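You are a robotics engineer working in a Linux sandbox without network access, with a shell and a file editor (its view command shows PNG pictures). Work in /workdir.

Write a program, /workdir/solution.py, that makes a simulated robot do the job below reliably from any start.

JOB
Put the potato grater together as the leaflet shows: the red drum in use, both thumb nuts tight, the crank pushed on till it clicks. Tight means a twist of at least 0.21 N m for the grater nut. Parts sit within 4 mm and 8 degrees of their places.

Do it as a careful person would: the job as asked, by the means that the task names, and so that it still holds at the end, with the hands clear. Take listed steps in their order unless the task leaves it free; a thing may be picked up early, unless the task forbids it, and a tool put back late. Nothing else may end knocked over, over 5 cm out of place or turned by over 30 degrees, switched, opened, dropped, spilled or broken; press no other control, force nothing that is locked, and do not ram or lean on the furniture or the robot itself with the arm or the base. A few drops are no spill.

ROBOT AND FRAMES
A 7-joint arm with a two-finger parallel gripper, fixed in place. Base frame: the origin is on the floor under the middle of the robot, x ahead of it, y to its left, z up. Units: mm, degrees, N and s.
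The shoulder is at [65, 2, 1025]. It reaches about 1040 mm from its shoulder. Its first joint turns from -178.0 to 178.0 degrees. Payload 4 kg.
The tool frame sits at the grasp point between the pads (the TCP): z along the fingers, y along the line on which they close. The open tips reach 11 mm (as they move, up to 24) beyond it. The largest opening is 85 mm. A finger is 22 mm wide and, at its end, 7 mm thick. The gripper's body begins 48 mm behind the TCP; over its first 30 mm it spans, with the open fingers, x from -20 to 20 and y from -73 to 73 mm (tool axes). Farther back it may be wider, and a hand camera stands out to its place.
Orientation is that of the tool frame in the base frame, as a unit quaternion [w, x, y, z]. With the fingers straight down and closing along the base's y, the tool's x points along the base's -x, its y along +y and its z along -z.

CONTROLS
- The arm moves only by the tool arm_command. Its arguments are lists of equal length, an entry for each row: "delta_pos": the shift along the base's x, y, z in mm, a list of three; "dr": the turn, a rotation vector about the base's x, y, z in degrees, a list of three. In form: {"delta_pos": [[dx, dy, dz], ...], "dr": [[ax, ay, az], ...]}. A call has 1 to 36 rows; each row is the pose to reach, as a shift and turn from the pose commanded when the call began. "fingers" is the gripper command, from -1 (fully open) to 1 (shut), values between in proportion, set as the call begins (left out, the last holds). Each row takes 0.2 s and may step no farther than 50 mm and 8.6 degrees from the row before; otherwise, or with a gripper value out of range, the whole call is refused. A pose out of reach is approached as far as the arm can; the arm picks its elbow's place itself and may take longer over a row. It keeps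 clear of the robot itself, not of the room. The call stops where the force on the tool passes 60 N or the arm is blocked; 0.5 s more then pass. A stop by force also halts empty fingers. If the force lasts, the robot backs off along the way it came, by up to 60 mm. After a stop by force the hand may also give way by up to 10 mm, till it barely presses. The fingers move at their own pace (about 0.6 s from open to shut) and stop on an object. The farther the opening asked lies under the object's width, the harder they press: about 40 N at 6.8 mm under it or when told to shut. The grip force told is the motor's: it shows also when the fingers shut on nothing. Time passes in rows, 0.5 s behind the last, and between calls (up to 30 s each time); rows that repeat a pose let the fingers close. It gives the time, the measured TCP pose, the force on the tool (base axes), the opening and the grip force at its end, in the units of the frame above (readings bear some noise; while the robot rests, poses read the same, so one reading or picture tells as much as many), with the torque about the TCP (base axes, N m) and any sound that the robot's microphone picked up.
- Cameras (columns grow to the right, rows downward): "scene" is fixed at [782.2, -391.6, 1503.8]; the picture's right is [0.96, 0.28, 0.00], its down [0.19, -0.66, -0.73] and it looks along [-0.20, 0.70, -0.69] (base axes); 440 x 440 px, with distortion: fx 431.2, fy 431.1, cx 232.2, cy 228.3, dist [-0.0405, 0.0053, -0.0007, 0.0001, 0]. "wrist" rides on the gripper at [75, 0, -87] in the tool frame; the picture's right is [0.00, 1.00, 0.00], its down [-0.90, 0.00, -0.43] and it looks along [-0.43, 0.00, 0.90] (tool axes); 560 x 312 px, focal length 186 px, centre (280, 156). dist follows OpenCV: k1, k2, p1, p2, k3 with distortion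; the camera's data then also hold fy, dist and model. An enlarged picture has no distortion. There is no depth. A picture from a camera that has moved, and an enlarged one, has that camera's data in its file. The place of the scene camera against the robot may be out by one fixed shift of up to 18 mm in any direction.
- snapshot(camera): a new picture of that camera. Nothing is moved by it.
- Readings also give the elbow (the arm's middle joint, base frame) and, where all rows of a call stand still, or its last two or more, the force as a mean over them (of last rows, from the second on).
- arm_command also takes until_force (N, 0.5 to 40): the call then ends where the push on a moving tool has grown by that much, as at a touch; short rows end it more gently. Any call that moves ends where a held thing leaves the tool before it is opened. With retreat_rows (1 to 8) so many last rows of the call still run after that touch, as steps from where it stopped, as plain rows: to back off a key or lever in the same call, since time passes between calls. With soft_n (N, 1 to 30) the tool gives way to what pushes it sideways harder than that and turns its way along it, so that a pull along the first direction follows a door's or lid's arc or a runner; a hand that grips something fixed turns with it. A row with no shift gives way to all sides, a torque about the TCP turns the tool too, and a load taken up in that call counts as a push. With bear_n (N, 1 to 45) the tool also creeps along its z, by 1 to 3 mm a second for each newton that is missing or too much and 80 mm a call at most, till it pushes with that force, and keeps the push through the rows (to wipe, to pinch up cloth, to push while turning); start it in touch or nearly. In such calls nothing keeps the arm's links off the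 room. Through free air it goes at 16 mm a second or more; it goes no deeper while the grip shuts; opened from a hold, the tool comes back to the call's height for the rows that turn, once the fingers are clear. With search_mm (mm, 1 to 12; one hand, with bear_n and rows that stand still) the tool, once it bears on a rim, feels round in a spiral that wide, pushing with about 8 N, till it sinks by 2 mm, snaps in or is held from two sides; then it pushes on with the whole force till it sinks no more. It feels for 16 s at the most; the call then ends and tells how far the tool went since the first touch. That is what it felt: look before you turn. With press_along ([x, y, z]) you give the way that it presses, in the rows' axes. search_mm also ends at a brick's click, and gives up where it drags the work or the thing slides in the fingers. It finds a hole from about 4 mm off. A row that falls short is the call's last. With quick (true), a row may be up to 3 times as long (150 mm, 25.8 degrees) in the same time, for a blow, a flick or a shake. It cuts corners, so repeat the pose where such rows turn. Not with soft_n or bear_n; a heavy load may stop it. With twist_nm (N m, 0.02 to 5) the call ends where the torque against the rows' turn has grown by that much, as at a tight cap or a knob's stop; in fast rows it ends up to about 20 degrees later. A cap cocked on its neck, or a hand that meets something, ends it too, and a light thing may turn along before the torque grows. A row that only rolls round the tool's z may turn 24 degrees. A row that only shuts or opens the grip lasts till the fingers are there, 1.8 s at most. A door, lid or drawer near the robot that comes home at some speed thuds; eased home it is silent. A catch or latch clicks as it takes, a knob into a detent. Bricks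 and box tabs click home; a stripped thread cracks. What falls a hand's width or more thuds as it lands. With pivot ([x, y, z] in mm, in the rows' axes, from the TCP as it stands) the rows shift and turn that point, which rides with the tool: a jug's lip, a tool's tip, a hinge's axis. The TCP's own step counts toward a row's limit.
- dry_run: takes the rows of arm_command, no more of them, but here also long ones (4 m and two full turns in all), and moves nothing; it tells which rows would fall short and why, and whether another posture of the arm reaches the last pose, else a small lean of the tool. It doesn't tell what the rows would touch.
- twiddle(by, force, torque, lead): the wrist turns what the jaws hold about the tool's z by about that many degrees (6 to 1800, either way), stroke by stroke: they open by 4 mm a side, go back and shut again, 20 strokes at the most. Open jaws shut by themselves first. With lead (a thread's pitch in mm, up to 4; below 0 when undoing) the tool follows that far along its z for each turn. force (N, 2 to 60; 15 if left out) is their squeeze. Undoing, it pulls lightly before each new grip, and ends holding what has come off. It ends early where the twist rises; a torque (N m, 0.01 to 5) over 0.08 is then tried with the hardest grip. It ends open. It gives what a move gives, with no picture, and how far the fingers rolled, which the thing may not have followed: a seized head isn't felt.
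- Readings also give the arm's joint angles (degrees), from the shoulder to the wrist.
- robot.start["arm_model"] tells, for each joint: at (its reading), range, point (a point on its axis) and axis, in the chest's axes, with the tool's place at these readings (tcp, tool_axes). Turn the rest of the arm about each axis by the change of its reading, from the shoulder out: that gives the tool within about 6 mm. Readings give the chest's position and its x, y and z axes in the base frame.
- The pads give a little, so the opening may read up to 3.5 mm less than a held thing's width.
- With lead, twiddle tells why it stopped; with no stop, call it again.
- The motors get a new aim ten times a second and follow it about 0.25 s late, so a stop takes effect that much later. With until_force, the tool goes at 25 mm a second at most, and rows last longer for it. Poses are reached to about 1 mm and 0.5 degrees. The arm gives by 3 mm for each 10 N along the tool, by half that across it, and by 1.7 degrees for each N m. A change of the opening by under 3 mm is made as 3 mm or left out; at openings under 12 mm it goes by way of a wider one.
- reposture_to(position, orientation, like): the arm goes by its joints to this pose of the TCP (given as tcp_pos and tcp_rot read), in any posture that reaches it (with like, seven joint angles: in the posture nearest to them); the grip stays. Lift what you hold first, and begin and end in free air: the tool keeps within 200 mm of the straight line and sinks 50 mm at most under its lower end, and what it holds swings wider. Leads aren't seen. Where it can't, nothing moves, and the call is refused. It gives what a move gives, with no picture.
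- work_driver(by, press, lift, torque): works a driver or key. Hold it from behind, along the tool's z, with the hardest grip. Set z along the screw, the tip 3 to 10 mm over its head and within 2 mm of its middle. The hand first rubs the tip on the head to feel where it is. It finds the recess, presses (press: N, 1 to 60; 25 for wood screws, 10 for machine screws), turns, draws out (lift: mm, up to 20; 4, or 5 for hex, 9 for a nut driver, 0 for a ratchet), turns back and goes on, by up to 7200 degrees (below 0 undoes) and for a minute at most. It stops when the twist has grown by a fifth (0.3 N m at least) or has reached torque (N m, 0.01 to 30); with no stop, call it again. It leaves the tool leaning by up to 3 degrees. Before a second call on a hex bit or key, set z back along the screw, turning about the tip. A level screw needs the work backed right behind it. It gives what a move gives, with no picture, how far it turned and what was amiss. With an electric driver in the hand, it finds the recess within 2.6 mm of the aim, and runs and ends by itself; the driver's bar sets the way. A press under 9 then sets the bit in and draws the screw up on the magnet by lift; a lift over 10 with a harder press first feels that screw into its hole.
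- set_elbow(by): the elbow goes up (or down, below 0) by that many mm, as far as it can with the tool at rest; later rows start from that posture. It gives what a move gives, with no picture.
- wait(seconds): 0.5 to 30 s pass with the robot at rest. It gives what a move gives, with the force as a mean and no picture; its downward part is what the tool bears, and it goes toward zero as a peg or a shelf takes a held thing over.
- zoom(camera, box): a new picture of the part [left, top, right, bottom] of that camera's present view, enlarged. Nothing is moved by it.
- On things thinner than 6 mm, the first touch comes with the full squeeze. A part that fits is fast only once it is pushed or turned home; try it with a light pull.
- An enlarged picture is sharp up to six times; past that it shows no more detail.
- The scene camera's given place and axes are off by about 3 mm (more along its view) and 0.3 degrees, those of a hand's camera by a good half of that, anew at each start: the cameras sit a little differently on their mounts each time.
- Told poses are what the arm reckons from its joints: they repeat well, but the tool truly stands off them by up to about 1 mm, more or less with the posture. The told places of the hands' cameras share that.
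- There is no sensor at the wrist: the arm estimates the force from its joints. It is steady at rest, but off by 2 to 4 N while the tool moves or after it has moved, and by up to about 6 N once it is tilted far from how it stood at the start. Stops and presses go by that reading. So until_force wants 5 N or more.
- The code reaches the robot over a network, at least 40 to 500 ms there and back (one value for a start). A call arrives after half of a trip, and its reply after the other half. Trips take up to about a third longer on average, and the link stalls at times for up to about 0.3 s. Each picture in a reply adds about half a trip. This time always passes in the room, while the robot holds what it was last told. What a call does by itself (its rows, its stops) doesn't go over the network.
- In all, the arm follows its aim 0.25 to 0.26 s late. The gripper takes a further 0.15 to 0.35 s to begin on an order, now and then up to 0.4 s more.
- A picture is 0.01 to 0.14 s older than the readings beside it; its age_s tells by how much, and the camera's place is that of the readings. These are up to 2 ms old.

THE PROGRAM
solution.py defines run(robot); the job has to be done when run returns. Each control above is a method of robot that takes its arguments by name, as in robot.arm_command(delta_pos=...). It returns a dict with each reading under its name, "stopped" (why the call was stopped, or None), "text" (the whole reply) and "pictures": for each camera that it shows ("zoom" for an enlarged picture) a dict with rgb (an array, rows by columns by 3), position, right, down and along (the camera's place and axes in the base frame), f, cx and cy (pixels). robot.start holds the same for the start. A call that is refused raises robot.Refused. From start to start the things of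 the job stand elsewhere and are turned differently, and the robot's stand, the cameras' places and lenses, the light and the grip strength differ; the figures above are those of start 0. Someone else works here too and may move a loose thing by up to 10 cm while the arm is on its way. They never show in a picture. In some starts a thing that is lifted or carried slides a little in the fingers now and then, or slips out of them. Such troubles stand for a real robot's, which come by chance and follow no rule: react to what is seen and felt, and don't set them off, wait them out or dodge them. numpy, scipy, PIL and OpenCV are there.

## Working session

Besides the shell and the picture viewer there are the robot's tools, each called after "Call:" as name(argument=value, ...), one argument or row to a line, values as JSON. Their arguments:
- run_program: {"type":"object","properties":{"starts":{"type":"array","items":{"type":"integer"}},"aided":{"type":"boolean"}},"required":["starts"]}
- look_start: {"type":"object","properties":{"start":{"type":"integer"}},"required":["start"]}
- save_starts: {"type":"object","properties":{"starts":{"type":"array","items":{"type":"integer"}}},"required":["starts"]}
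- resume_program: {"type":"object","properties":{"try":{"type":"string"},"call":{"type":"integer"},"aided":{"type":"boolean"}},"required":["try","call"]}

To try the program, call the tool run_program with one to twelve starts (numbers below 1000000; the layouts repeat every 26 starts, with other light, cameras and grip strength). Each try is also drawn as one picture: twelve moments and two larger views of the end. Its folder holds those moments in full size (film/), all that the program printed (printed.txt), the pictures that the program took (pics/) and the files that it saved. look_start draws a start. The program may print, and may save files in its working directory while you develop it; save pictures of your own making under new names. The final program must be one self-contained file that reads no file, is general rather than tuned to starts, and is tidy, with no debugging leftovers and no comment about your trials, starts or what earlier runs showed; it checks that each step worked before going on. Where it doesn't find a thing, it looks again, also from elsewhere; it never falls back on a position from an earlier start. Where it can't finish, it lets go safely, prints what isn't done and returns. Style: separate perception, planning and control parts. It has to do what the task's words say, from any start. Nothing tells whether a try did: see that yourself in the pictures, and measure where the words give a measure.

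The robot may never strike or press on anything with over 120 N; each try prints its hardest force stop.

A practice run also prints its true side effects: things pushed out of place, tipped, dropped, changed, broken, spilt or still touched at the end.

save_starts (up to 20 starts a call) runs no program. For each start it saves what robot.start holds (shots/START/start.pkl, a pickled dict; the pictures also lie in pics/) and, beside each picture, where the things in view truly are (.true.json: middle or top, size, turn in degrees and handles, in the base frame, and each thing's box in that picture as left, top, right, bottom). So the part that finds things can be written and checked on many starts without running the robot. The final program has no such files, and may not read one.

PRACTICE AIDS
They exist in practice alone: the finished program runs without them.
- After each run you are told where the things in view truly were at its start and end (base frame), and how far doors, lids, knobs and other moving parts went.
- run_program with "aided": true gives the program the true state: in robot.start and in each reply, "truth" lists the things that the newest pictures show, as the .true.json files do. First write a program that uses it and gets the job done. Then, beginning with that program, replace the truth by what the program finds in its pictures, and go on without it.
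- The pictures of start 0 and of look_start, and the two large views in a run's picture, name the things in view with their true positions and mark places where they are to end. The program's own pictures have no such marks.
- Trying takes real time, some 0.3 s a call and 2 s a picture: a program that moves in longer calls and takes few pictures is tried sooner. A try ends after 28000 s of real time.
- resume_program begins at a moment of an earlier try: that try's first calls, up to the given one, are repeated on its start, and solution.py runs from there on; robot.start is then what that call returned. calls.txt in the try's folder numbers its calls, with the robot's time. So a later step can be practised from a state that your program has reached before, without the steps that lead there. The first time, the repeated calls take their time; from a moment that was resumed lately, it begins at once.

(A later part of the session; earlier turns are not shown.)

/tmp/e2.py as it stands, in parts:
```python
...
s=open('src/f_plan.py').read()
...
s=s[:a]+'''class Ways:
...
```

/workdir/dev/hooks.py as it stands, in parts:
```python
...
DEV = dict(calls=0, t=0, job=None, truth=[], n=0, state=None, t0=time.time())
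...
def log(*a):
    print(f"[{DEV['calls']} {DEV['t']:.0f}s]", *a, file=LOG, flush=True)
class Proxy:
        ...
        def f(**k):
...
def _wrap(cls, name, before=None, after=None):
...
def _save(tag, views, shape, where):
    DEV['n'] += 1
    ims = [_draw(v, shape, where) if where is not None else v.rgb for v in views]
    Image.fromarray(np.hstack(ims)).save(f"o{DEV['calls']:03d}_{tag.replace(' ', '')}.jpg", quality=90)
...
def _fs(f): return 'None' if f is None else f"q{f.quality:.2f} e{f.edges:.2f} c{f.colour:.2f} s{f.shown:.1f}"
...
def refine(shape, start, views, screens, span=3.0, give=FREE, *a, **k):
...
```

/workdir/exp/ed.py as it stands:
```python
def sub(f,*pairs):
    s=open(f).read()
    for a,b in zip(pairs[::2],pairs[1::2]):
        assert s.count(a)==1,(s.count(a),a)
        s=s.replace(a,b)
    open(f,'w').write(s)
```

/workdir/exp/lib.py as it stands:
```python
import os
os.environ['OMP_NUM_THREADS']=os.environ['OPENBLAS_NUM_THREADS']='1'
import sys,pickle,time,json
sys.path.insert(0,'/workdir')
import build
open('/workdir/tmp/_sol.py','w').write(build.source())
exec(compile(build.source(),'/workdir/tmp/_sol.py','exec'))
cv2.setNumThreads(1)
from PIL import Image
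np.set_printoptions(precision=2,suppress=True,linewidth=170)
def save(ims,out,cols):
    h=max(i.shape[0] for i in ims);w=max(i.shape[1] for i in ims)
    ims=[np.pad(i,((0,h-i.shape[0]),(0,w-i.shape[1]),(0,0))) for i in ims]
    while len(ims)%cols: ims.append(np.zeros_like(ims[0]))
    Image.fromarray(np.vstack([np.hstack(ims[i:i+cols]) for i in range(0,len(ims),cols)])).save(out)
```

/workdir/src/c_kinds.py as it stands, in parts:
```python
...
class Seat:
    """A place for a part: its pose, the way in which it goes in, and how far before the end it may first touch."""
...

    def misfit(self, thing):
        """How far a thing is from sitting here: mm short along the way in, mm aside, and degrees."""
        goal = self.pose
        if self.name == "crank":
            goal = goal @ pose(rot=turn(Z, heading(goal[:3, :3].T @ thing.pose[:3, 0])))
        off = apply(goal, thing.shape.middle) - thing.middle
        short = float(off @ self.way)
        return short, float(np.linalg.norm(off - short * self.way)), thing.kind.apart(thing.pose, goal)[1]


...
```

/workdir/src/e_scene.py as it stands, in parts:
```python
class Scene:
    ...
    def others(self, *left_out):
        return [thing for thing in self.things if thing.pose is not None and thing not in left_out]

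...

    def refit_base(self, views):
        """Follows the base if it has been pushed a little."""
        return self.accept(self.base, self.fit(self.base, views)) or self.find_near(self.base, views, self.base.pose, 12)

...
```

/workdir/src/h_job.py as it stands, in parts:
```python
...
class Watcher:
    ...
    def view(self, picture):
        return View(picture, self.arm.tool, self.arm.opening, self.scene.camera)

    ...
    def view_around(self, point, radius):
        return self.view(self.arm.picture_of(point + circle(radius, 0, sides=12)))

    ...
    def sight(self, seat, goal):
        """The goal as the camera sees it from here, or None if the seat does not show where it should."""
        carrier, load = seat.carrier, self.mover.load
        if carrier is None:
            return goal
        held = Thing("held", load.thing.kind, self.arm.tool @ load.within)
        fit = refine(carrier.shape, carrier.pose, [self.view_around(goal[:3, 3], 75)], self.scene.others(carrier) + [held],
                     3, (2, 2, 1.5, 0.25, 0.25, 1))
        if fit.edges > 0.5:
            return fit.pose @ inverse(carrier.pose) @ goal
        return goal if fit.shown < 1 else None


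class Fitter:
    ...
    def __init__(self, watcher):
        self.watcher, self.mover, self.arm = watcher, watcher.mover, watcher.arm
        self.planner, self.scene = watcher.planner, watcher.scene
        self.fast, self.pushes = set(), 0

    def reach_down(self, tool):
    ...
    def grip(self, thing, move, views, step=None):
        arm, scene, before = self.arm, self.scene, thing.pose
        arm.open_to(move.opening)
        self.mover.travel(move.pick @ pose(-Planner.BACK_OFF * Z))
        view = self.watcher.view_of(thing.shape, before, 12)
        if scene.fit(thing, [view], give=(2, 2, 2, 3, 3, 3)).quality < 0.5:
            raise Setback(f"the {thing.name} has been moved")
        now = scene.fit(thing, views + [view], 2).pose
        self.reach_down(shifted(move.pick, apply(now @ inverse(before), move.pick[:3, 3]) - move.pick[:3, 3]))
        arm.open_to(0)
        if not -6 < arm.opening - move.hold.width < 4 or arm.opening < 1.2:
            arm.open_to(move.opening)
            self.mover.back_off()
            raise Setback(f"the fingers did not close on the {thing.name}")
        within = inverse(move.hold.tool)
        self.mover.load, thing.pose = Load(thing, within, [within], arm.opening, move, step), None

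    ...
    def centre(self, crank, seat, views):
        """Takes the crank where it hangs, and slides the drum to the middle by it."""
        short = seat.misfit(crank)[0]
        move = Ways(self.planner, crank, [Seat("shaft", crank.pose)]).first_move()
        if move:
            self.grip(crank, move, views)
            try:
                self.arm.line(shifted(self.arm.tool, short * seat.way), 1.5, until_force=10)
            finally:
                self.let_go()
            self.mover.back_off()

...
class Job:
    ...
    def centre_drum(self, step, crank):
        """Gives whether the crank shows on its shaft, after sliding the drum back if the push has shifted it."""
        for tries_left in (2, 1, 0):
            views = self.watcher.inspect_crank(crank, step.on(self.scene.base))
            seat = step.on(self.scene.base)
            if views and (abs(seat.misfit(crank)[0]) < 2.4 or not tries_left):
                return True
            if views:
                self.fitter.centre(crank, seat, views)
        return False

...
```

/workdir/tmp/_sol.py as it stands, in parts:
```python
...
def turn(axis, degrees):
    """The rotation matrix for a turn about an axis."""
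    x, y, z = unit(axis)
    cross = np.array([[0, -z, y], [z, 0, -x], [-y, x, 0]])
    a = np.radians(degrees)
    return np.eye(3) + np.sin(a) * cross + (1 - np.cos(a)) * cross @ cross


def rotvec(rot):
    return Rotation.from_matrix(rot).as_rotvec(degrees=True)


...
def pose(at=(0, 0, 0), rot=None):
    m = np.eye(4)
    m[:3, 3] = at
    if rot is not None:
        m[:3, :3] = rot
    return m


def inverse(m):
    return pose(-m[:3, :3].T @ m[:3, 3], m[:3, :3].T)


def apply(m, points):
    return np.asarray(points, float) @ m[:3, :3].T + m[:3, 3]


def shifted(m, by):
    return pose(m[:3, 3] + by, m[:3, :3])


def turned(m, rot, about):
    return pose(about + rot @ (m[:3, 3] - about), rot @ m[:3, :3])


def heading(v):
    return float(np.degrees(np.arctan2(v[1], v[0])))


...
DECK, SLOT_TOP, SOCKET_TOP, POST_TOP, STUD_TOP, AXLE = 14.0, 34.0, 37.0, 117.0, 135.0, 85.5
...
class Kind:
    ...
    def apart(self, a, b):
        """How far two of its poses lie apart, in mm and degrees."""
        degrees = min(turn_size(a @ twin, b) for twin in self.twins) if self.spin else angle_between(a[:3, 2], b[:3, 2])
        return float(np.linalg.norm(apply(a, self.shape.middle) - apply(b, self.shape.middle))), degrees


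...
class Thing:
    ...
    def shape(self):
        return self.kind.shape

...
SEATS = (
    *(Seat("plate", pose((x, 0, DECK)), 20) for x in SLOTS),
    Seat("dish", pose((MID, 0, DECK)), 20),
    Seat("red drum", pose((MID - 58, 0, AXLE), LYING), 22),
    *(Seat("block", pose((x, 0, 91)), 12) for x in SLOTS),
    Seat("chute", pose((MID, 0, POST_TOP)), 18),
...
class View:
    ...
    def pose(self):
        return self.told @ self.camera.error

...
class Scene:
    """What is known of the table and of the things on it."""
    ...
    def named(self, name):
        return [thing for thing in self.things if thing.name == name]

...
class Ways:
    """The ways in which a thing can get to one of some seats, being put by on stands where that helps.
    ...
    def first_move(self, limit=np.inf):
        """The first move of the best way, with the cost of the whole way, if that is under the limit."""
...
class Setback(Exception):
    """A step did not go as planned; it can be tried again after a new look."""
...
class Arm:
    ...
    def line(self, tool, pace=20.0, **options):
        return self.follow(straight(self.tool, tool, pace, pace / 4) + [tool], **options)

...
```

```bash
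cd /workdir; cat src/g_arm.py; cat dev/hooks.py; cat exp/g1.py; cat build.py; cat exp/ed.py; cat exp/L.py
```

```text
# ======================================================================================
# Control
# ======================================================================================

class Setback(Exception):
    """A step did not go as planned; it can be tried again after a new look."""


class SeatGone(Setback):
    """The base or board that a thing is to go on is not where it was."""


class Unseen(Setback):
    """A thing is nowhere on the table, as far as the camera can tell."""


class Arm:
    """The robot's calls, in terms of tool poses."""

    def __init__(self, robot, start):
        self.robot, self.clicks = robot, 0
        self.note(start)
        picture = start["pictures"]["wrist"]
        self.mount = inverse(self.tool) @ camera_pose(picture)
        self.focal, self.centre = picture["f"], np.array([picture["cx"], picture["cy"]])
        self.frame = np.array(picture["rgb"].shape[1::-1], float)

    def note(self, reply):
        self.reply, self.opening = reply, float(np.clip(reply["width"], 0, 85))
        self.tool = pose(reply["tcp_pos"], Rotation.from_quat(np.roll(reply["tcp_rot"], -1)).as_matrix())
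        self.clicks += any(line.startswith("heard") and ("snap" in line or "click" in line) for line in reply["text"].splitlines())
        return reply["stopped"]

    def call(self, name, **arguments):
        """Makes a call and gives why it was stopped, if it was."""
        try:
            return self.note(getattr(self.robot, name)(**arguments))
        except self.robot.Refused as refusal:
            raise Setback(f"{name} was refused: {refusal}") from refusal

    def follow(self, tools, **options):
        rows = [self.tool]
        for tool in tools:
            rows += straight(rows[-1], tool, 48, 8.4)
        for part in np.array_split(np.array(rows[1:]), (len(rows) - 2) // 32 + 1):
            part = np.array(straight(self.tool, part[0], 48, 8.4) + list(part[1:]))
            stopped = self.call("arm_command", delta_pos=(part[:, :3, 3] - self.tool[:3, 3]).tolist(),
                                dr=[rotvec(row[:3, :3] @ self.tool[:3, :3].T).tolist() for row in part], **options)
            if stopped:
                return stopped
        return None

    def line(self, tool, pace=20.0, **options):
        return self.follow(straight(self.tool, tool, pace, pace / 4) + [tool], **options)

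    def roll(self, degrees):
        """Turns the tool about its own z."""
        angles = np.linspace(0, degrees, int(abs(degrees) / 20) + 2)[1:]
        for part in np.array_split(angles, len(angles) // 8 + 1):
            steps = np.outer(part - part[0] + angles[0], self.tool[:3, 2])
            self.call("arm_command", delta_pos=np.zeros_like(steps).tolist(), dr=steps.tolist())

    def distance(self, tool):
        return float(np.linalg.norm(self.tool[:3, 3] - tool[:3, 3]))

    def stay(self, rows=1, **options):
        return self.call("arm_command", delta_pos=[[0, 0, 0]] * rows, dr=[[0, 0, 0]] * rows, **options)

    def open_to(self, width):
        self.stay(fingers=float(np.clip(1 - width / 42.5, -1, 1)))

    def enlarged(self, corner, size):
        corner = np.clip(corner, 0, self.frame - size)
        reply = self.robot.zoom(camera="wrist", box=[*corner.tolist(), *(corner + size).tolist()])
        return reply["pictures"]["zoom"]

    def picture_of(self, points):
        """An enlarged picture that holds the points."""
        local = apply(inverse(self.tool @ self.mount), points)
        pixels = np.clip(local[:, :2] / np.maximum(local[:, 2:], 20) * self.focal + self.centre, 0, self.frame)
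        size = self.frame * np.clip(((pixels.max(0) - pixels.min(0)) / self.frame).max(), 1 / 6, 1)
        return self.enlarged((pixels.min(0) + pixels.max(0) - size) / 2, size)

    def wide_picture(self):
        """A sharp picture of all that the camera sees beyond the fingers."""
        size = self.frame * 3 / 8
        return stitch([self.enlarged(np.array([left, top]), size)
                       for left in (self.frame[0] / 2 - size[0], self.frame[0] / 2) for top in (0, size[1])])
import pickle, time, traceback
from PIL import Image
np.set_printoptions(legacy='1.25', precision=1, suppress=True, linewidth=200)
DEV = dict(calls=0, t=0, job=None, truth=[], n=0, state=None, t0=time.time())
LOG = open('log.txt', 'w')
def log(*a):
    print(f"[{DEV['calls']} {DEV['t']:.0f}s]", *a, file=LOG, flush=True)
class Proxy:
    def __init__(s, r): s.r = r; s.Refused = r.Refused; s.start = r.start
    def __getattr__(s, name):
        def f(**k):
            DEV['calls'] += 1
            r = getattr(s.r, name)(**k)
            DEV['t'] = r.get('time_s', DEV['t'])
            if 'truth' in r: DEV['truth'] = r['truth']
            if name != 'zoom':
                o = {a: (np.round(b, 2).tolist() if a != 'like' else '') for a, b in k.items() if a not in ('delta_pos', 'dr', 'position', 'orientation')}
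                extra = [l for l in r['text'].split('\n') if l.split(':')[0] not in ('time_s', 'tcp_pos', 'tcp_rot', 'contact_force', 'torque', 'width', 'finger_force', 'joint angles', 'elbow', 'chest position', 'chest axes', "joints allow a turn about the tool's z of", 'mean force') and l.strip()]
                log('  .', name[:7], len(k.get('dr', ())), o or '', r['tcp_pos'], 'F', r['contact_force'], 'M', r['torque'], 'w', r['width'], 'q', np.round(r['joint angles']).astype(int), '|'.join(extra)[:330])
            return r
        return f
def _wrap(cls, name, before=None, after=None):
    old = getattr(cls, name)
    def new(self, *a, **k):
        try: before and before(self, *a, **k)
        except Exception: log('HOOK', traceback.format_exc()[-300:])
        r = old(self, *a, **k)
        try: after and after(self, r, *a, **k)
        except Exception: log('HOOK', traceback.format_exc()[-300:])
        return r
    setattr(cls, name, new)
def _draw(v, shape, where):
    im = v.rgb.copy()
    P = apply(where, shape.seen_edges(apply(inverse(where), v.eye), 300)[0]); P = P[v.shows(P, [])]
    for x, y in v.project(P)[0].round().astype(int): im[y, x] = (0, 255, 255)
    return im
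def _save(tag, views, shape, where):
    DEV['n'] += 1
    ims = [_draw(v, shape, where) if where is not None else v.rgb for v in views]
    Image.fromarray(np.hstack(ims)).save(f"o{DEV['calls']:03d}_{tag.replace(' ', '')}.jpg", quality=90)
def _name(shape):
    return next(t.name for t in DEV['job'].scene.things if t.shape is shape)
def _rel(m):
    b = DEV['job'].scene.base.pose; r = inverse(b) @ m
    return f"{r[:3, 3]} z{r[:3, 2].round(2).tolist()} x{r[:3, 0].round(2).tolist()}"
def _fs(f): return 'None' if f is None else f"q{f.quality:.2f} e{f.edges:.2f} c{f.colour:.2f} s{f.shown:.1f}"
_refine = refine
def refine(shape, start, views, screens, span=3.0, give=FREE, *a, **k):
    f = _refine(shape, start, views, screens, span, give, *a, **k)
    import sys
    who = sys._getframe(1).f_code.co_name
    if who == 'fit': who = sys._getframe(2).f_code.co_name
    if who == 'doubtful_steps': log('FINAL', _name(shape), _fs(f))
    elif who not in ('best', '<listcomp>', '<genexpr>', 'polish', 'find_on_shaft', 'fit_in_seat', 'review', 'fit_held', 'square_up', 'calibrate') and who != 'fit_held' and sys._getframe(1).f_locals.get('pinch') is None:
        log(who, _name(shape), _fs(f), 'moved', apply(f.pose, shape.middle) - apply(start, shape.middle), rotvec(f.pose[:3, :3] @ start[:3, :3].T), _rel(f.pose))
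        _save(who + '_' + _name(shape), views[-2:] if who != 'take' else views[-1:], shape, f.pose)
    elif who == 'review' and f.quality < .62: log(who, _name(shape), _fs(f))
    return f
TRUE = {'plate':'side plate','block':'bearing block','yellow drum':'fine drum','blue drum':'medium drum','red drum':'coarse drum','dish':'catch dish','chute':'feed chute','pusher':'potato pusher','brush':'drum brush','nut':'grater nut','crank':'grater crank', 'base': 'grater base'}
HELDS = []
def _err(name, shape, where, axes=np.eye(3)):
    c = apply(where, shape.middle); L = [t for t in DEV['truth'] if t['name'] == TRUE.get(name)]
    if not L: return ''
    t = min(L, key=lambda t: np.linalg.norm(c - t['centre']))
    return f"err{axes.T @ (c - t['centre'])} t{angle_between(where[:3, 2], Z) - t['tilt']:.0f}"
def _held(self, r, thing, gripped, view):
    gripped = view.tool @ gripped[0]
    f, slid = r; T = view.tool[:3, :3]
    log('held', thing.name, 'SLID' * slid, _fs(f), 'moved', T.T @ (apply(f.pose, thing.shape.middle) - apply(gripped, thing.shape.middle)), T.T @ rotvec(f.pose[:3, :3] @ gripped[:3, :3].T), _err(thing.name, thing.shape, f.pose, T))
    _save('held_' + thing.name, [view], thing.shape, f.pose)
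    HELDS.append((DEV['calls'], self.things.index(thing), gripped, [t.pose for t in self.things]))
_wrap(Scene, 'fit_held', after=_held)
_wrap(Scene, 'square_up', after=lambda s, r, t, v: log('square', t.name, round(t.tilt, 1), _err(t.name, t.shape, t.pose)))
def _best(self, f, *a):
    if len(self.views) <= 2 or f is None or f.quality < .6: log('search', _name(self.shape), len(self.views), _fs(f), (apply(f.pose, self.shape.middle), round(angle_between(f.pose[:3, 2], Z)), _rel(f.pose) if DEV['job'].scene.base.pose is not None else '') if f else '')
    if len(self.views) <= 2: _save('search_' + _name(self.shape), self.views, self.shape, f and f.pose)
_wrap(Search, 'best', after=_best)
def _move(self, m, thing, *a, **k):
    if isinstance(m, tuple): m = m[0]
    log('PLAN', thing.name, m and (m.seat.name, round(m.cost, 1), 'open', m.opening, 'w', m.hold.width, 'tcp', m.hold.tool[:3, 3], 'lean', m.pick is not None and round(angle_between(m.pick[:3, 2], -Z)), round(angle_between((m.goal @ m.hold.tool)[:3, 2], -Z))))
_wrap(Planner, 'next_move', after=_move)
_wrap(Watcher, 'doubtful_steps', after=lambda s, r: (log('DOUBT', [x.name for x in r]), DEV['truth'] and truth(DEV['job'])))
_wrap(Scene, 'fit_in_seat', after=lambda s, f, t, v, seat, *a: (log('INSEAT', t.name, _fs(f), apply(inverse(seat.pose) @ f.pose, t.shape.middle) - t.shape.middle, _err(t.name, t.shape, f.pose, s.base.pose[:3, :3])), _save('inseat_' + t.name, v, t.shape, f.pose)))
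_wrap(Fitter, 'nudge', before=lambda *a: log('NUDGE'))
_wrap(Planner, 'aside', after=_move)
_wrap(Planner, 'in_the_way', after=lambda s, r, *a: r and log('INTHEWAY', [t.name for t in r]))
_wrap(Scene, 'calibrate', after=lambda s, *a: log('CAL', s.camera.error[:3, 3], rotvec(s.camera.error[:3, :3]).round(2).tolist(), s.table, s.base.middle))
_wrap(Fitter, 'slide_in', after=lambda s, r, home, seat, *a, **k: log('INSERT', seat.name, 'short', round(s.short_of(home, seat), 1)))
_wrap(Seat, 'misfit', after=lambda s, r, t: log('MISFIT', t.name, np.round(r, 1)) if r[1] < 30 else None)
def _snap(self, *a, **k):
    S = self.scene
    st = dict(table=S.table, rim=S.rim, poses=[t.pose for t in S.things], fitted={SEATS.index(a): S.things.index(b) for a, b in S.fitted.items()}, balance=S.camera.balance, error=S.camera.error, facing=self.watcher.facing, fast=[S.things.index(t) for t in self.fitter.fast], mount=self.arm.mount, start={k: DEV['start'][k] for k in ('arm_model', 'chest position')}, cam=(self.arm.focal, self.arm.centre, self.arm.frame))
    pickle.dump(st, open(f"state{DEV['calls']:03d}.pkl", 'wb'))
    log('STEP', a[0].name if a else '')
_wrap(Job, 'complete', before=_snap, after=lambda s, *a: DEV['truth'] and truth(s))
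_view_init = View.__init__
VIEWS = []
def _vi(self, picture, tool, opening, camera):
    _view_init(self, picture, tool, opening, camera)
    VIEWS.append((DEV['calls'], dict({k: v for k, v in picture.items() if k != 'rgb'}, png=cv2.imencode('.png', picture['rgb'])[1] if DEV.get('keep', 1) else None), tool, opening, DEV['truth']))
View.__init__ = _vi
_sb = Setback.__init__
def _sbi(self, *a): _sb(self, *a); log('SETBACK', *a)
Setback.__init__ = _sbi
def make_job(robot):
    st = DEV['state']
    if st is None:
        job = Job(Proxy(robot), robot.start); DEV['job'] = job; DEV['start'] = robot.start
        return job
    start = dict(robot.start, **st['start'])
    start['pictures'] = {'wrist': dict(position=np.zeros(3), right=X, down=Y, along=Z, f=st['cam'][0], cx=st['cam'][1][0], cy=st['cam'][1][1], rgb=np.zeros((312, 560, 3), np.uint8))}
    start['pictures']['scene'] = start['pictures']['wrist']
    job = Job(Proxy(robot), start); DEV['job'] = job; S = job.scene; DEV['start'] = start
    S.table, S.rim, S.camera.balance, S.camera.error, job.watcher.facing, job.arm.mount = (st[k] for k in ('table', 'rim', 'balance', 'error', 'facing', 'mount'))
    for t, p in zip(S.things, st['poses']): t.pose = p
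    S.fitted = {SEATS[a]: S.things[b] for a, b in st['fitted'].items()}
    job.watcher.survey = lambda: None
    job.fitter.fast = {S.things[k] for k in st.get('fast', [])}
    return job
def main(job): job.run()
def run(robot):
    try:
        main(make_job(robot))
    except Exception:
        log(traceback.format_exc()); print('CRASH')
    finally:
        try: _snap(DEV['job'])
        except Exception: pass
        pickle.dump(VIEWS, open('views.pkl', 'wb')); pickle.dump(HELDS, open('helds.pkl', 'wb'))
        log('real', round(time.time() - DEV['t0']), 'cpu', round(time.process_time()))
def truth(job, final=False):
    T = job.arm.robot.r.snapshot(camera='scene').get('truth', []); DEV['calls'] += 1
    T = T + [t for t in DEV['truth'] if not any(t['name'] == u['name'] and np.linalg.norm(np.subtract(t['centre'], u['centre'])) < 20 for u in T)]
    names = {'plate':'side plate','block':'bearing block','yellow drum':'fine drum','blue drum':'medium drum','red drum':'coarse drum','dish':'catch dish','chute':'feed chute','pusher':'potato pusher','brush':'drum brush','nut':'grater nut','crank':'grater crank'}
    B = [t for t in T if t['name'] == 'grater base']
    if B: DEV['base'] = B[0]
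    if 'base' not in DEV: return
    b = job.scene.base.pose; out = []; worst = 0
    off = apply(b, job.scene.base.shape.middle) - DEV['base']['centre'] + (0, 0, -.5)
    for step, thing in job.scene.fitted.items():
        c = apply(b @ step.pose, thing.shape.middle) - off
        L = [t for t in T if t['name'] == names[step.name]]
        if not L: out.append(step.name + '?'); continue
        t = min(L, key=lambda t: np.linalg.norm(c - t['centre'])); d = b[:3, :3].T @ (t['centre'] - c); tilt = min(t['tilt'], abs(t['tilt'] - 90))
        worst = max(worst, np.linalg.norm(d))
        if np.linalg.norm(d) > 2 or tilt > 2: out.append(f"{step.name}{d}t{tilt}")
    log('TRUTH', len(job.scene.fitted), f'worst {worst:.1f}', 'baseoff', off, ' '.join(out))
# sight on the base: single start against many starts; error of the base shift relative to the held thing's error
exec(open('/workdir/exp/L.py').read())
import re
out=[]
for d in sorted(glob.glob('runs/'+sys.argv[1])):
    run=d.split('/')[-1];S=scene_of(run);H={h[0]:h for h in pickle.load(open(f'{d}/helds.pkl','rb'))};V={r[0]:r for r in pickle.load(open(f'{d}/views.pkl','rb'))}
    for m in re.finditer(r'\[(\d+) \d+s\] sight base',open(d+'/log.txt').read()):
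        c=int(m[1])
        if c-1 not in H: continue
        _,k,gripped,poses=H[c-1]
        for t,p in zip(S.things,poses): t.pose=p
        def view(c):
            rec=V[c];v=View(dict(rec[1],rgb=cv2.imdecode(rec[1]['png'],1)),rec[2],rec[3],S.camera);v.rec=rec;return v
        th=S.things[k];hv=view(c-1);v=view(c);hf,_=S.fit_held(th,[inverse(hv.tool)@gripped],hv);e=herr(th,hf.pose,hv)
        if e is None: continue
        e=hv.tool[:3,:3]@e[:3];B=S.base;scr=S.others(B)+[Thing('h',th.kind,hf.pose)];at=apply(hf.pose,th.shape.middle)
        T=[t for t in v.rec[4]+hv.rec[4] if t['name']=='grater base'];off=B.middle-T[0]['centre'] if T else np.zeros(3)
        fits=[refine(B.shape,shifted(B.pose,v.pose[:3,:2]@s),[v],scr,3,(2,2,1.5,.25,.25,1)) for s in [(0,0)]+[s for s in itertools.product((-3,0,3),repeat=2) if s!=(0,0)]]
        out.append((run,c,th.name,[(f.edges,f.shown,*(apply(f.pose@inverse(B.pose),at)-at+off-e)) for f in fits]))
pickle.dump(out,open(f'tmp/g1_{sys.argv[2]}.pkl','wb'))
import sys,glob
def source(dev=()):
    parts=[open(f).read().strip('\n') for f in sorted(glob.glob('/workdir/src/*.py'))]
    parts+=[open(f).read().strip('\n') for f in dev]
    return '\n\n\n'.join(parts)+'\n'
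if __name__=='__main__':
    open('/workdir/solution.py','w').write(source(sys.argv[1:]))
def sub(f,*pairs):
    s=open(f).read()
    for a,b in zip(pairs[::2],pairs[1::2]):
        assert s.count(a)==1,(s.count(a),a)
        s=s.replace(a,b)
    open(f,'w').write(s)
exec(open('/workdir/exp/lib.py').read());exec(open('/workdir/exp/dbg.py').read())
import glob
def load_views(run,cam):
    out=[]
    for rec in pickle.load(open(f'runs/{run}/views.pkl','rb')):
        c,p,tool,op=rec[:4]
        v=View(dict(p,rgb=cv2.imdecode(p['png'],1)),tool,op,cam);v.call=c;v.age=p.get('age_s');v.rec=rec;out.append(v)
    return out
def scene_of(run):
    st=pickle.load(open(sorted(glob.glob(f'runs/{run}/state*.pkl'))[0],'rb'));S=Scene();S.camera.balance,S.camera.error,S.table,S.rim=st['balance'],st['error'],st['table'],st['rim'];return S
def herr(th,P,v):
    c=apply(P,th.shape.middle);L=[t for t in v.rec[4] if t['name']==TRUE[th.name]]
    if not L: return None
    t=min(L,key=lambda t:np.linalg.norm(c-t['centre']));return np.r_[v.tool[:3,:3].T@(c-t['centre']),angle_between(P[:3,2],Z)-t['tilt']]
def state_scene(run,c0):
    S=scene_of(run);st=pickle.load(open(f'runs/{run}/state{c0:03d}.pkl','rb'))
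    for t,p in zip(S.things,st['poses']): t.pose=p
    S.fitted={SEATS[a]:S.things[b] for a,b in st['fitted'].items()}
    return S,Planner(S,Kinematics(st['start']))
def fs(f): return 'None' if f is None else f"q{f.quality:.2f} e{f.edges:.2f} c{f.colour:.2f} s{f.shown:.1f}"
```

```bash
cd /workdir; cat > /tmp/e1.py <<'EOF'
exec(open('exp/ed.py').read())
sub('src/h_job.py',
'''        held = Thing("held", load.thing.kind, self.arm.tool @ load.within)
        fit = refine(carrier.shape, carrier.pose, [self.view_around(goal[:3, 3], 75)], self.scene.others(carrier) + [held],
                     3, (2, 2, 1.5, 0.25, 0.25, 1))
''','''        held = Thing("held", load.thing.kind, self.arm.tool @ load.within)
        fit = self.scene.fit_carrier(carrier, self.view_around(goal[:3, 3], 75), held)
''',
'''        if scene.fit(thing, [view], give=(2, 2, 2, 3, 3, 3)).quality < 0.5:
            raise Setback(f"the {thing.name} has been moved")
''','''        fit = scene.fit(thing, [view], give=(2, 2, 2, 3, 3, 3))
        confirmed = thing in self.doubted and thing.kind.apart(self.doubted.pop(thing), before)[0] < 2
        if (fit.quality < 0.5 or fit.edges < 0.45) and not confirmed:
            self.doubted[thing] = before
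            raise Setback(f"the {thing.name} has been moved")
''',
'''        self.fast, self.pushes = set(), 0
''','''        self.fast, self.doubted, self.pushes = set(), {}, 0
''')
sub('src/e_scene.py',
'''    def refit_base(self, views):
''','''    def fit_carrier(self, carrier, view, held):
        """Fits the base or a board in one close view past a held thing; the view's told pose may be a little off."""
        def fit(shift):
            start = shifted(carrier.pose, view.pose[:3, :2] @ shift)
            return refine(carrier.shape, start, [view], self.others(carrier) + [held], 3, (2, 2, 1.5, 0.25, 0.25, 1))

        told, *others = map(fit, itertools.product((0, -3, 3), repeat=2))
        best = max(others, key=lambda other: other.edges)
        return best if best.edges > told.edges + 0.05 else told

    def refit_base(self, views):
''')
sub('dev/hooks.py',
"elif who not in ('best',", "elif sys._getframe(1).f_locals.get('carrier') is None and who not in ('best',",
"_wrap(Fitter, 'nudge'", "_wrap(Scene, 'fit_carrier', after=lambda s, f, c, v, h: (log('sight', c.name, _fs(f), 'moved', apply(f.pose, c.shape.middle) - c.middle, rotvec(f.pose[:3, :3] @ c.pose[:3, :3].T)), _save('sight_' + c.name, [v], c.shape, f.pose)))\n_wrap(Fitter, 'nudge'")
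EOF
python3 /tmp/e1.py; cat lg.py; python3 lg.py 020_start34 690 745
```

```text
# lg.py RUN [from [to]] [-a]: compact log
import sys,re,glob
a=[x for x in sys.argv[1:] if x[0]!='-']; allp='-a' in sys.argv
for f in sorted(glob.glob(f'runs/{a[0]}/log.txt')):
    print('==',f)
    lo=int(a[1]) if len(a)>1 else 0; hi=int(a[2]) if len(a)>2 else 10**9
    L=open(f).read().split('\n')
    if '-t' in sys.argv: L=[l for l in L if l.startswith('[')][-lo:]; lo=0
    for l in L:
        m=re.match(r'\[(\d+) (\d+)s\] (.*)',l)
        if not m:
            if len(a)==1: print(l[:200])
            continue
        n=int(m[1]); s=m[3]
        if not lo<=n<=hi: continue
        if s.startswith('  .'):
            if 'set_elb' in s and 'stopped' not in s: continue
            if not allp and not re.search(r'\] \S*(heard|stopped|out of|sank|search|felt)|heard|bear_n',s): continue
            s=re.sub(r' M \[[^]]*\]','',s); s=s.replace('arm_com','').replace('the force on the tool changed by as much as was asked; the commanded pose now lies on the row\'s line, as far along as the tool got','touch')
            if '-q' not in sys.argv: s=re.sub(r' q \[[^]]*\]','',s)
        if '-b' in sys.argv and re.match(r'take|review|search',s) and not re.search(r'q0\.[0-6]|None',s): continue
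        if '-s' in sys.argv and not re.match(r'DOUBT|SETBACK|PLAN|TRUTH|INTHEWAY|HOOK|real|Trace',s): continue
        s=re.sub(r' x\[[^]]*\]','',s); s=re.sub(r'array\(|np.float64','',s); s=re.sub(r'\s+',' ',s).replace('[ ','[').replace(', ',' ').replace("'",'')
        print(n,s[:170] if s[1]!="." else s[:260])
== runs/020_start34/log.txt
700 refit_base base q0.76 e0.78 c0.74 s5.0 moved [0.3 0.7 -0.1] [0. 0. 0.] [-0.6 0.4 -0.1] z[0.0 -0.0 1.0]
700 INSEAT crank q0.87 e0.85 c0.90 s6.8 [0.4 0.3 2.5] err[-0.4 0. 1.1] t0
700 MISFIT crank [2.5 0.6 0.5]
700 MISFIT crank [2.5 0.6 0.5]
703 grip crank q0.88 e0.88 c0.87 s5.5 moved [0.3 -0.2 0.3] [0. 0. -0.] [107.5 0.5 85.5] z[1.0 0.0 -0.01]
703 grip crank q0.87 e0.86 c0.89 s7.7 moved [0.2 -0. 0.1] [0.1 0.1 0.1] [107.3 0.5 85.4] z[1.0 0.01 -0.01]
715 refit_base base q0.82 e0.82 c0.82 s8.4 moved [-0.2 0.3 -1.1] [-0. 0. -0.1] [-0.3 -0.1 -1.1] z[-0.0 0.0 1.0]
715 INSEAT crank q0.89 e0.87 c0.91 s6.1 [-0.1 0.3 3. ] err[-0.3 -0.2 0.5] t-0
715 MISFIT crank [3. 0.3 0.2]
715 MISFIT crank [3. 0.3 0.2]
719 grip crank q0.94 e0.93 c0.94 s3.3 moved [0.4 -0.1 0.3] [-0.2 0.4 -0. ] [107.5 0.8 85.8] z[1.0 0.0 0.01]
719 grip crank q0.90 e0.89 c0.92 s6.1 moved [0.3 -0. 0.5] [-0. 0. -0.5] [107.5 0.7 86. ] z[1.0 -0.01 0.0]
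732 refit_base base q0.78 e0.78 c0.78 s3.7 moved [-0.4 0.2 -0. ] [-0. 0. 0.1] [-0.3 -0.3 -0. ] z[-0.0 0.0 1.0]
732 INSEAT crank q0.86 e0.86 c0.87 s5.8 [-0.2 0.3 2.8] err[-0.7 -0.2 0.6] t-0
732 MISFIT crank [2.8 0.5 0.2]
737 INSEAT block q0.61 e0.86 c0.14 s6.4 [1.7 -0.3 -0. ] err[0.9 -0.3 0.4] t2
741 INSEAT block q0.78 e0.85 c0.63 s7.8 [1.2 0.3 0.1] err[-0.8 -0.4 0.5] t0
742 TRUTH 10 worst 94.6 baseoff [-0.2 1.4 -0.1] plate[93.6 0.8 -0.5]t0 block[94.6 0.7 -0.5]t0 crank[2.1 0.5 -0.5]t0
742 STEP pusher
```

```bash
cd /workdir; python3 lg.py 020_start34 680 745 -a | grep -v '^[0-9]* \(grip\|refit\|MISFIT\)' | cut -c1-220
```

```text
== runs/020_start34/log.txt
680 sight base q0.83 e0.83 c0.82 s2.3 moved [0.5 0.1 -0.1] [-0. -0. 0.2] [-0. 0.6 -0.1] z[-0.0 -0.0 1.0]
681  . 4 [581.9 177.8 848.6] F [0.1 0.7 -0.2] w 5.7 
682 held crank q0.82 e0.80 c0.84 s3.1 moved [0.2 0.3 0.6] [0. -0.2 0.1] err[-0.2 -0.1 -1.3] t-0
683 sight base q0.82 e0.83 c0.81 s2.1 moved [0.4 0.3 -0.1] [0. -0. 0.1] [-0.3 0.5 -0.1] z[0.0 -0.0 1.0]
684  . 4 [582.6 177.9 848.7] F [-0.4 0.0 -1.1] w 5.7 
685  . 11 {until_force: 7} [578.6 201.5 848.5] F [0.9 -0.3 0.4] w 5.7 
685 INSERT crank short -3.4
686  . 2 [578.1 203.2 849.6] F [0.5 -0.9 -0.6] w 5.7 
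687  . 2 [578.2 203.9 848.0] F [-0.1 -1.9 0.0] w 5.7 
688  . 3 [578.4 205.8 848.2] F [0.2 -4.3 -1.2] w 5.7 heard: snap
689  . 6 [578.9 197.4 849.2] F [-0.3 -0.6 -1.8] w 5.7 
690  . 2 [580.0 196.9 848.9] F [-0.3 -0.6 -0.6] w 5.7 
691  . 1 {fingers: 0.62} [580.1 197.0 849.1] F [-0.4 -0.6 0.2] w 15.9 
692  . 6 [590.7 198.9 892.6] F [0.4 0.4 -0.5] w 15.9 
693  . 11 [593.3 143.2 908.8] F [0.5 -0.3 0.1] w 15.9 
694  . 1 {fingers: -1.0} [593.3 143.4 908.3] F [0.5 -0.2 0.2] w 85.2 
697  . 10 [539.2 123.5 907.7] F [1.1 0.6 -1.0] w 85.2 
700 INSEAT crank q0.87 e0.85 c0.90 s6.8 [0.4 0.3 2.5] err[-0.4 0. 1.1] t0
701  . 1 {fingers: 0.06} [539.2 123.5 908.0] F [0.9 1.0 -0.4] w 39.6 
702  . 9 [555.1 153.7 833.6] F [1.2 -0.1 0.6] w 39.6 
704  . 11 {until_force: 9} [551.8 165.5 790.9] F [0.0 -0.3 0.4] w 39.6 
705  . 1 {fingers: 1.0} [551.7 165.4 791.0] F [-0.1 -0.2 0.4] w 21.9 
706  . 3 {until_force: 10} [551.1 167.8 791.2] F [-0.1 -0.3 -0.2] w 21.9 
707  . 1 {fingers: 0.26} [551.2 167.8 791.2] F [-0.2 -0.1 -0.3] w 31.5 
708  . 6 [553.7 155.9 834.8] F [0.6 -0.5 -1.1] w 31.5 
709  . 8 [569.4 127.6 907.9] F [0.4 0.3 0.2] w 31.5 
710  . 1 {fingers: -1.0} [569.3 127.7 908.1] F [0.3 0.5 0.3] w 84.9 
713  . 14 [576.4 191.0 997.2] F [0.3 -1.2 -0.7] w 84.9 
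715 INSEAT crank q0.89 e0.87 c0.91 s6.1 [-0.1 0.3 3. ] err[-0.3 -0.2 0.5] t-0
716  . 1 {fingers: 0.06} [576.6 190.9 997.4] F [0.5 -1.2 -0.7] w 40.5 
717  . 16 [553.4 153.6 833.6] F [0.5 0.2 0.4] w 40.5 
720  . 11 {until_force: 9} [552.0 165.5 790.1] F [1.3 0.1 0.8] w 40.5 
721  . 1 {fingers: 1.0} [552.1 165.5 790.4] F [1.4 0.2 1.0] w 21.9 
722  . 3 {until_force: 10} [551.7 167.5 790.7] F [0.9 -0.5 0.7] w 21.9 
723  . 1 {fingers: 0.26} [551.6 167.5 790.6] F [0.7 -0.4 0.3] w 31.2 
724  . 6 [554.0 156.0 834.4] F [0.2 1.3 -1.0] w 31.2 
725  . 8 [546.2 185.6 936.0] F [1.4 0.5 0.1] w 31.2 
726  . 1 {fingers: -1.0} [546.2 185.7 936.2] F [1.4 0.5 0.1] w 85.2 
729  . 22 [593.9 145.3 907.6] F [0.2 1.0 -0.8] w 85.2 
732 INSEAT crank q0.86 e0.86 c0.87 s5.8 [-0.2 0.3 2.8] err[-0.7 -0.2 0.6] t-0
733  . 14 [532.8 409.8 917.5] F [0.4 0.4 0.0] w 85.2 
735  . 10 [412.6 358.0 901.1] F [0.5 -0.1 -0.8] w 85.2 
737 INSEAT block q0.61 e0.86 c0.14 s6.4 [1.7 -0.3 -0. ] err[0.9 -0.3 0.4] t2
738  . 17 [623.8 133.9 900.4] F [0.4 0.3 -0.3] w 85.2 
740  . 10 [510.1 107.2 901.5] F [1.9 0.1 0.6] w 85.2 
741 INSEAT block q0.78 e0.85 c0.63 s7.8 [1.2 0.3 0.1] err[-0.8 -0.4 0.5] t0
742 TRUTH 10 worst 94.6 baseoff [-0.2 1.4 -0.1] plate[93.6 0.8 -0.5]t0 block[94.6 0.7 -0.5]t0 crank[2.1 0.5 -0.5]t0
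742 STEP pusher
743  . 18 [253.9 539.1 901.0] F [1.4 -1.1 0.2] w 85.2 
```

```bash
cd /workdir; ls runs/020_start34 | grep -v '^o[0-9]\|^state' ; for r in runs/020_start*; do echo $r; grep -h "INSEAT crank\|TRUTH 1[04]\|DOUBT" $r/log.txt | cut -c1-150; done
```

```text
calls.txt
film
film.png
helds.pkl
log.txt
pics
printed.txt
solution.py
views.pkl
runs/020_start0
[597 1212s] INSEAT crank q0.87 e0.86 c0.89 s6.8 [ 0.1 -0.2  2.1] err[0.  0.6 1. ] t0
[608 1231s] TRUTH 10 worst 2.0 baseoff [-0.8 -1.3  0.5] red drum[ 1.8  0.7 -0.5]t0
[833 1569s] TRUTH 14 worst 2.0 baseoff [-0.8 -1.3  0.5] red drum[ 1.8  0.7 -0.5]t0
[838 1578s] DOUBT ['block']
[839 1578s] TRUTH 14 worst 2.0 baseoff [-1.2 -0.6  1.1] red drum[ 1.8  0.7 -0.5]t0
runs/020_start1
[485 1115s] INSEAT crank q0.88 e0.88 c0.89 s5.3 [ 0.3 -0.2  0.6] err[-0.1  0.   0.7] t0
[494 1132s] TRUTH 10 worst 1.5 baseoff [0.2 0.6 0.5] 
[629 1356s] TRUTH 14 worst 1.7 baseoff [0.2 0.6 0.5] 
[633 1364s] DOUBT []
[634 1364s] TRUTH 14 worst 1.7 baseoff [-0.8 -0.3  0.6] 
runs/020_start28
[507 1015s] INSEAT crank q0.82 e0.80 c0.87 s6.9 [ 0.2 -0.1  1.3] err[1.1 0.1 0.6] t0
[516 1028s] TRUTH 10 worst 2.0 baseoff [0.1 0.3 0.3] dish[ 1.7 -1.1  0.1]t0
[657 1232s] TRUTH 14 worst 2.0 baseoff [0.1 0.3 0.3] dish[ 1.7 -1.1  0.1]t0
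[661 1239s] DOUBT []
[662 1239s] TRUTH 14 worst 2.1 baseoff [ 0.1 -0.4  0.5] dish[ 1.7 -1.2  0.1]t0
runs/020_start3
[516 1123s] INSEAT crank q0.87 e0.85 c0.90 s6.9 [ 0.4 -0.9  0.2] err[-0.1  1.   1.2] t0
[527 1140s] TRUTH 10 worst 2.1 baseoff [-0.5  1.   1. ] block[-2.  -0.5 -0.5]t0
[689 1405s] TRUTH 14 worst 2.1 baseoff [-0.5  1.   1. ] block[-2.  -0.5 -0.5]t0
[694 1415s] DOUBT []
[695 1415s] TRUTH 14 worst 2.1 baseoff [-0.2  0.9  1.1] block[-2.  -0.5 -0.5]t0
runs/020_start30
[638 1364s] INSEAT crank q0.77 e0.73 c0.86 s6.9 [0.3 1.9 1.7] err[-0.7 -0.3  0.7] t0
[648 1380s] TRUTH 10 worst 1.8 baseoff [ 0.3 -1.5  0.5] 
[783 1583s] TRUTH 14 worst 94.8 baseoff [ 0.3 -1.5  0.5] block[-94.8  -0.1  -0.5]t0 crank[ 0.7  2.4 -0.5]t0
[787 1590s] DOUBT []
[788 1590s] TRUTH 14 worst 3.4 baseoff [-0.4 -0.8  0.1] crank[ 0.7  3.3 -0.5]t0
runs/020_start34
[700 1506s] INSEAT crank q0.87 e0.85 c0.90 s6.8 [0.4 0.3 2.5] err[-0.4  0.   1.1] t0
[715 1530s] INSEAT crank q0.89 e0.87 c0.91 s6.1 [-0.1  0.3  3. ] err[-0.3 -0.2  0.5] t-0
[732 1561s] INSEAT crank q0.86 e0.86 c0.87 s5.8 [-0.2  0.3  2.8] err[-0.7 -0.2  0.6] t-0
[742 1579s] TRUTH 10 worst 94.6 baseoff [-0.2  1.4 -0.1] plate[93.6  0.8 -0.5]t0 block[94.6  0.7 -0.5]t0 crank[ 2.1  0.5 -0.5]t0
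[874 1803s] TRUTH 14 worst 94.6 baseoff [-0.2  1.4 -0.1] block[94.6  0.7 -0.5]t0 crank[ 2.1  0.5 -0.5]t0
[879 1814s] DOUBT []
[880 1814s] TRUTH 14 worst 2.3 baseoff [0.  0.5 1. ] crank[ 2.1  0.7 -0.5]t0
runs/020_start38
[921 1830s] INSEAT crank q0.80 e0.77 c0.85 s5.5 [ 0.2 -2.2 -0.1] err[-0.4  0.4  0.5] t0
[932 1846s] TRUTH 10 worst 3.1 baseoff [0.3 0.7 0.2] crank[-0.2 -3.1 -0.5]t0
[1136 2216s] TRUTH 14 worst 4.1 baseoff [0.3 0.7 0.2] crank[-0.6 -4.  -0.5]t0
[1140 2223s] DOUBT []
[1141 2223s] TRUTH 14 worst 3.0 baseoff [-0.1  1.3  0.9] crank[-0.6 -2.9 -0.5]t0
```

```bash
cd /workdir; export OMP_NUM_THREADS=1; cat > exp/k1.py <<'EOF'
exec(open('/workdir/exp/L.py').read())
for d in sorted(glob.glob('runs/01[68]*')+glob.glob('runs/020*')):
    run=d.split('/')[-1]
    try: V=pickle.load(open(f'{d}/views.pkl','rb'))
    except Exception: continue
    st=pickle.load(open(sorted(glob.glob(f'{d}/state*.pkl'),key=lambda s:int(s.split('state')[1][:-4]))[-1],'rb'))
    if 9 not in st['fitted']: continue
    last={}
    for r in V:
        for t in r[4]: last[t['name']]=t
    B=last['grater base'];R=st['poses'][0][:3,:3]
    S=Scene();o=np.array(B['centre'])-R@S.base.shape.middle
    f=lambda n:(R.T@(np.array(last[n]['centre'])-o))
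    c=f('grater crank');dr=f('coarse drum')
    print(run,'crank',c.round(1),'drum',dr.round(1),'dx',round(c[0]-dr[0],1),'ang',round(np.degrees(np.arcsin(np.clip((c[1]-dr[1])/26,-1,1))),1), {k:v for k,v in last['grater crank'].items() if k not in('name','centre','box')} if run=='020_start38' else '')
print(S.named('crank')[0].shape.middle, SEATS[9].pose[:3,3], AXLE)
EOF
python3 exp/k1.py
```

```text
016_start2 crank [131.7  -0.7  59.5] drum [47.9  0.9 85.5] dx 83.8 ang -3.6 
016_start4 crank [130.9  -1.6  59.5] drum [47.1 -0.6 85.5] dx 83.8 ang -2.4 
016_start5 crank [131.5  -0.1  59.5] drum [48.5  0.  85.5] dx 83.0 ang -0.3 
016_start9 crank [133.2  -2.6  59.5] drum [49.6  0.3 85.5] dx 83.5 ang -6.5 
018_start0 crank [133.8   1.6  59.5] drum [50.2  0.9 85.5] dx 83.5 ang 1.6 
018_start10 crank [134.3   1.   59.5] drum [50.6 -0.4 85.5] dx 83.8 ang 2.9 
018_start11 crank [133.   -2.5  59.5] drum [49.4 -0.5 85.5] dx 83.6 ang -4.4 
018_start12 crank [134.2  -2.7  59.5] drum [51.1  0.4 85.5] dx 83.2 ang -6.9 
018_start6 crank [130.8   0.6  59.5] drum [47.8  0.8 85.5] dx 83.0 ang -0.5 
018_start7 crank [132.4  -0.9  59.5] drum [49.6 -0.9 85.5] dx 82.7 ang 0.1 
018_start8 crank [132.5  -0.4  59.5] drum [49.6  0.3 85.5] dx 82.9 ang -1.7 
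020_start0 crank [135.1   0.6  59.5] drum [52.3  0.7 85.5] dx 82.8 ang -0.4 
020_start1 crank [134.7  -0.6  59.5] drum [50.6  0.  85.5] dx 84.1 ang -1.3 
020_start28 crank [134.8  -0.   59.5] drum [51.1 -0.7 85.5] dx 83.7 ang 1.5 
020_start3 crank [132.9  -1.1  59.5] drum [49.7 -0.9 85.5] dx 83.3 ang -0.4 
020_start30 crank [134.2   3.3  59.5] drum [51.2  0.3 85.5] dx 82.9 ang 6.5 
020_start34 crank [135.6   0.7  59.5] drum [51.6  0.3 85.5] dx 84.0 ang 0.9 
020_start38 crank [132.9  -2.9  59.5] drum [49.8  0.  85.5] dx 83.2 ang -6.4 {'size': [74.0, 23.0, 58.0], 'yaw': 112.0, 'tilt': 90, 'foot_top_z': [761.0, 838.0]}
[26.  0. 29.] [104.5   0.   85.5] 85.5
```

```bash
cd /workdir; cat resume.py; ls runs/020_start34/state*.pkl runs/020_start38/state*.pkl | tr '\n' ' '; cat > /tmp/e2.py <<'EOF'
exec(open('exp/ed.py').read())
sub('src/h_job.py',
'''        """Takes the crank where it hangs, and slides the drum to the middle by it."""
        short = seat.misfit(crank)[0]
        move = Ways(self.planner, crank, [Seat("shaft", crank.pose)]).first_move()
        if move:
            self.grip(crank, move, views)
            try:
                self.arm.line(shifted(self.arm.tool, short * seat.way), 1.5, until_force=10)
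''','''        """Takes the crank where it hangs, turns it straight down, and slides the drum to the middle by it."""
        short, upright = seat.misfit(crank)[0], turn(seat.way, seat.spin_of(crank))
        move = Ways(self.planner, crank, [Seat("shaft", crank.pose)]).first_move()
        if move:
            self.grip(crank, move, views)
            try:
                tool = turned(self.arm.tool, upright, seat.pose[:3, 3])
                self.arm.line(shifted(tool, (short + np.clip(short / 2, -1, 1)) * seat.way), 3, until_force=10)
''',
'''        """Gives whether the crank shows on its shaft, after sliding the drum back if the push has shifted it."""
''','''        """Gives whether the crank shows on its shaft, after setting it right if it hangs askew or the drum has shifted."""
''',
'''            if views and (abs(seat.misfit(crank)[0]) < 2.4 or not tries_left):
''','''            if views and (abs(seat.misfit(crank)[0]) < 2.4 and abs(seat.spin_of(crank)) < 4 or not tries_left):
''')
sub('src/c_kinds.py',
'''    def misfit(self, thing):
''','''    def spin_of(self, thing):
        """By how many degrees a thing is turned about the seat's z."""
        return heading(self.pose[:3, :3].T @ thing.pose[:3, 0])

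    def misfit(self, thing):
''',
'''        goal = self.pose
        if self.name == "crank":
            goal = goal @ pose(rot=turn(Z, heading(goal[:3, :3].T @ thing.pose[:3, 0])))
''','''        goal = self.pose @ pose(rot=turn(Z, self.spin_of(thing))) if self.name == "crank" else self.pose
''')
EOF
python3 /tmp/e2.py
cat > dev/x6.py <<'EOF'
def peek(job, tag):
    T = job.arm.robot.r.snapshot(camera='wrist').get('truth', []) + job.arm.robot.r.snapshot(camera='scene').get('truth', []); DEV['calls'] += 2
    b = job.scene.base.pose
    log('PEEK', tag, {t['name'][-5:]: apply(inverse(b), np.array(t['centre'], float)) for t in T if t['name'] in ('grater crank', 'coarse drum')})
def main(job):
    step = SEATS[9]; crank = job.scene.fitted[step]
    for n in ('grip', 'let_go'):
        _wrap(Fitter, n, before=lambda *a, n=n: peek(job, 'before ' + n), after=lambda *a, n=n: peek(job, 'after ' + n))
    _wrap(Seat, 'spin_of', after=lambda s, r, t: log('SPIN', round(r, 1)))
    job.centre_drum(step, crank)
    peek(job, 'end')
EOF
python3 resume.py 020_start34 742 dev/x6.py; tail -n +740 runs/020_start34/calls.txt | head -6 | cut -c1-150
```

```text
# resume.py TRY CALL [dev files]: builds solution.py with the job's state at that call
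import sys,pickle,base64,build
raw=open(f'runs/{sys.argv[1]}/state{int(sys.argv[2]):03d}.pkl','rb').read()
open('solution.py','w').write(build.source(['dev/hooks.py']+sys.argv[3:])+f"\nimport base64\nDEV['state']=pickle.loads(base64.b64decode({base64.b64encode(raw)!r}));DEV['calls']={int(sys.argv[2])}\n")
runs/020_start34/state073.pkl runs/020_start34/state105.pkl runs/020_start34/state144.pkl runs/020_start34/state261.pkl runs/020_start34/state319.pkl runs/020_start34/state354.pkl runs/020_start34/state494.pkl runs/020_start34/state529.pkl runs/020_start34/state598.pkl runs/020_start34/state662.pkl runs/020_start34/state742.pkl runs/020_start34/state775.pkl runs/020_start34/state807.pkl runs/020_start34/state838.pkl runs/020_start34/state881.pkl runs/020_start38/state073.pkl runs/020_start38/state107.pkl runs/020_start38/state1103.pkl runs/020_start38/state1142.pkl runs/020_start38/state141.pkl runs/020_start38/state272.pkl runs/020_start38/state307.pkl runs/020_start38/state489.pkl runs/020_start38/state675.pkl runs/020_start38/state708.pkl runs/020_start38/state775.pkl runs/020_start38/state886.pkl runs/020_start38/state932.pkl runs/020_start38/state966.pkl runs/020_start38/state998.pkl 740 1578.7 s arm_command
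741 1579.0 s zoom
742 1579.7 s snapshot
743 1584.2 s arm_command
744 1584.4 s zoom
745 1584.9 s zoom
```

Call:
resume_program(
  try="020_start34",
  call=742,
  aided=true,
)

```text
start 34: the program ran to its end; ended at 1627 s after 34 calls; force stops 0; side effects: none; picture: runs/023_start34/film.png
truly, at the start (base frame, mm): grater base middle [529.0, 313.0, 807.0], turned -81.0 degrees; side plate middle [215.0, 389.0, 794.0], turned -50.0 degrees; bearing block middle [735.0, -119.0, 752.0], turned 50.0 degrees; fine drum middle [229.0, 643.0, 771.0], turned -118.0 degrees; side plate middle [253.0, 343.0, 794.0], turned -50.0 degrees; bearing block middle [733.0, 46.0, 762.0], turned 37.0 degrees; medium drum middle [368.0, 516.0, 818.0], turned 137.0 degrees; catch dish middle [150.0, 435.0, 765.0], turned 167.0 degrees; coarse drum middle [601.0, -4.0, 778.0], turned -132.0 degrees; feed chute middle [754.0, 190.0, 774.0], turned -127.0 degrees; potato pusher middle [249.0, 542.0, 788.0], turned -50.0 degrees; drum brush middle [320.0, 465.0, 810.0], turned -50.0 degrees; grater nut middle [822.0, 65.0, 759.0], turned -132.0 degrees; grater nut middle [870.0, 118.0, 759.0], turned -42.0 degrees; grater crank middle [669.0, 73.0, 761.0], turned 48.0 degrees; socket board middle [279.0, 483.0, 757.0], turned -50.0 degrees
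truly, at the end (base frame, mm): grater base middle [529.0, 313.0, 807.0], turned -81.0 degrees; side plate middle [528.0, 319.0, 798.0], turned -81.0 degrees; bearing block middle [543.0, 226.0, 843.0], turned 98.0 degrees; fine drum middle [229.0, 644.0, 771.0], turned -118.0 degrees; side plate middle [543.0, 227.0, 798.0], turned -81.0 degrees; medium drum middle [368.0, 516.0, 818.0], turned 137.0 degrees; catch dish middle [536.0, 273.0, 769.0], turned 99.0 degrees; coarse drum middle [537.0, 262.0, 825.0], turned 9.0 degrees; feed chute middle [536.0, 273.0, 881.0], turned -82.0 degrees; potato pusher middle [249.0, 542.0, 788.0], turned -50.0 degrees; drum brush middle [320.0, 465.0, 810.0], turned -50.0 degrees; grater nut middle [470.0, 263.0, 871.0], turned -139.0 degrees; grater crank middle [550.0, 180.0, 799.0], turned -175.0 degrees; parts board middle [708.0, 70.0, 747.0], turned -42.0 degrees; potato grater leaflet middle [735.0, 534.0, 873.0], turned -54.0 degrees
```

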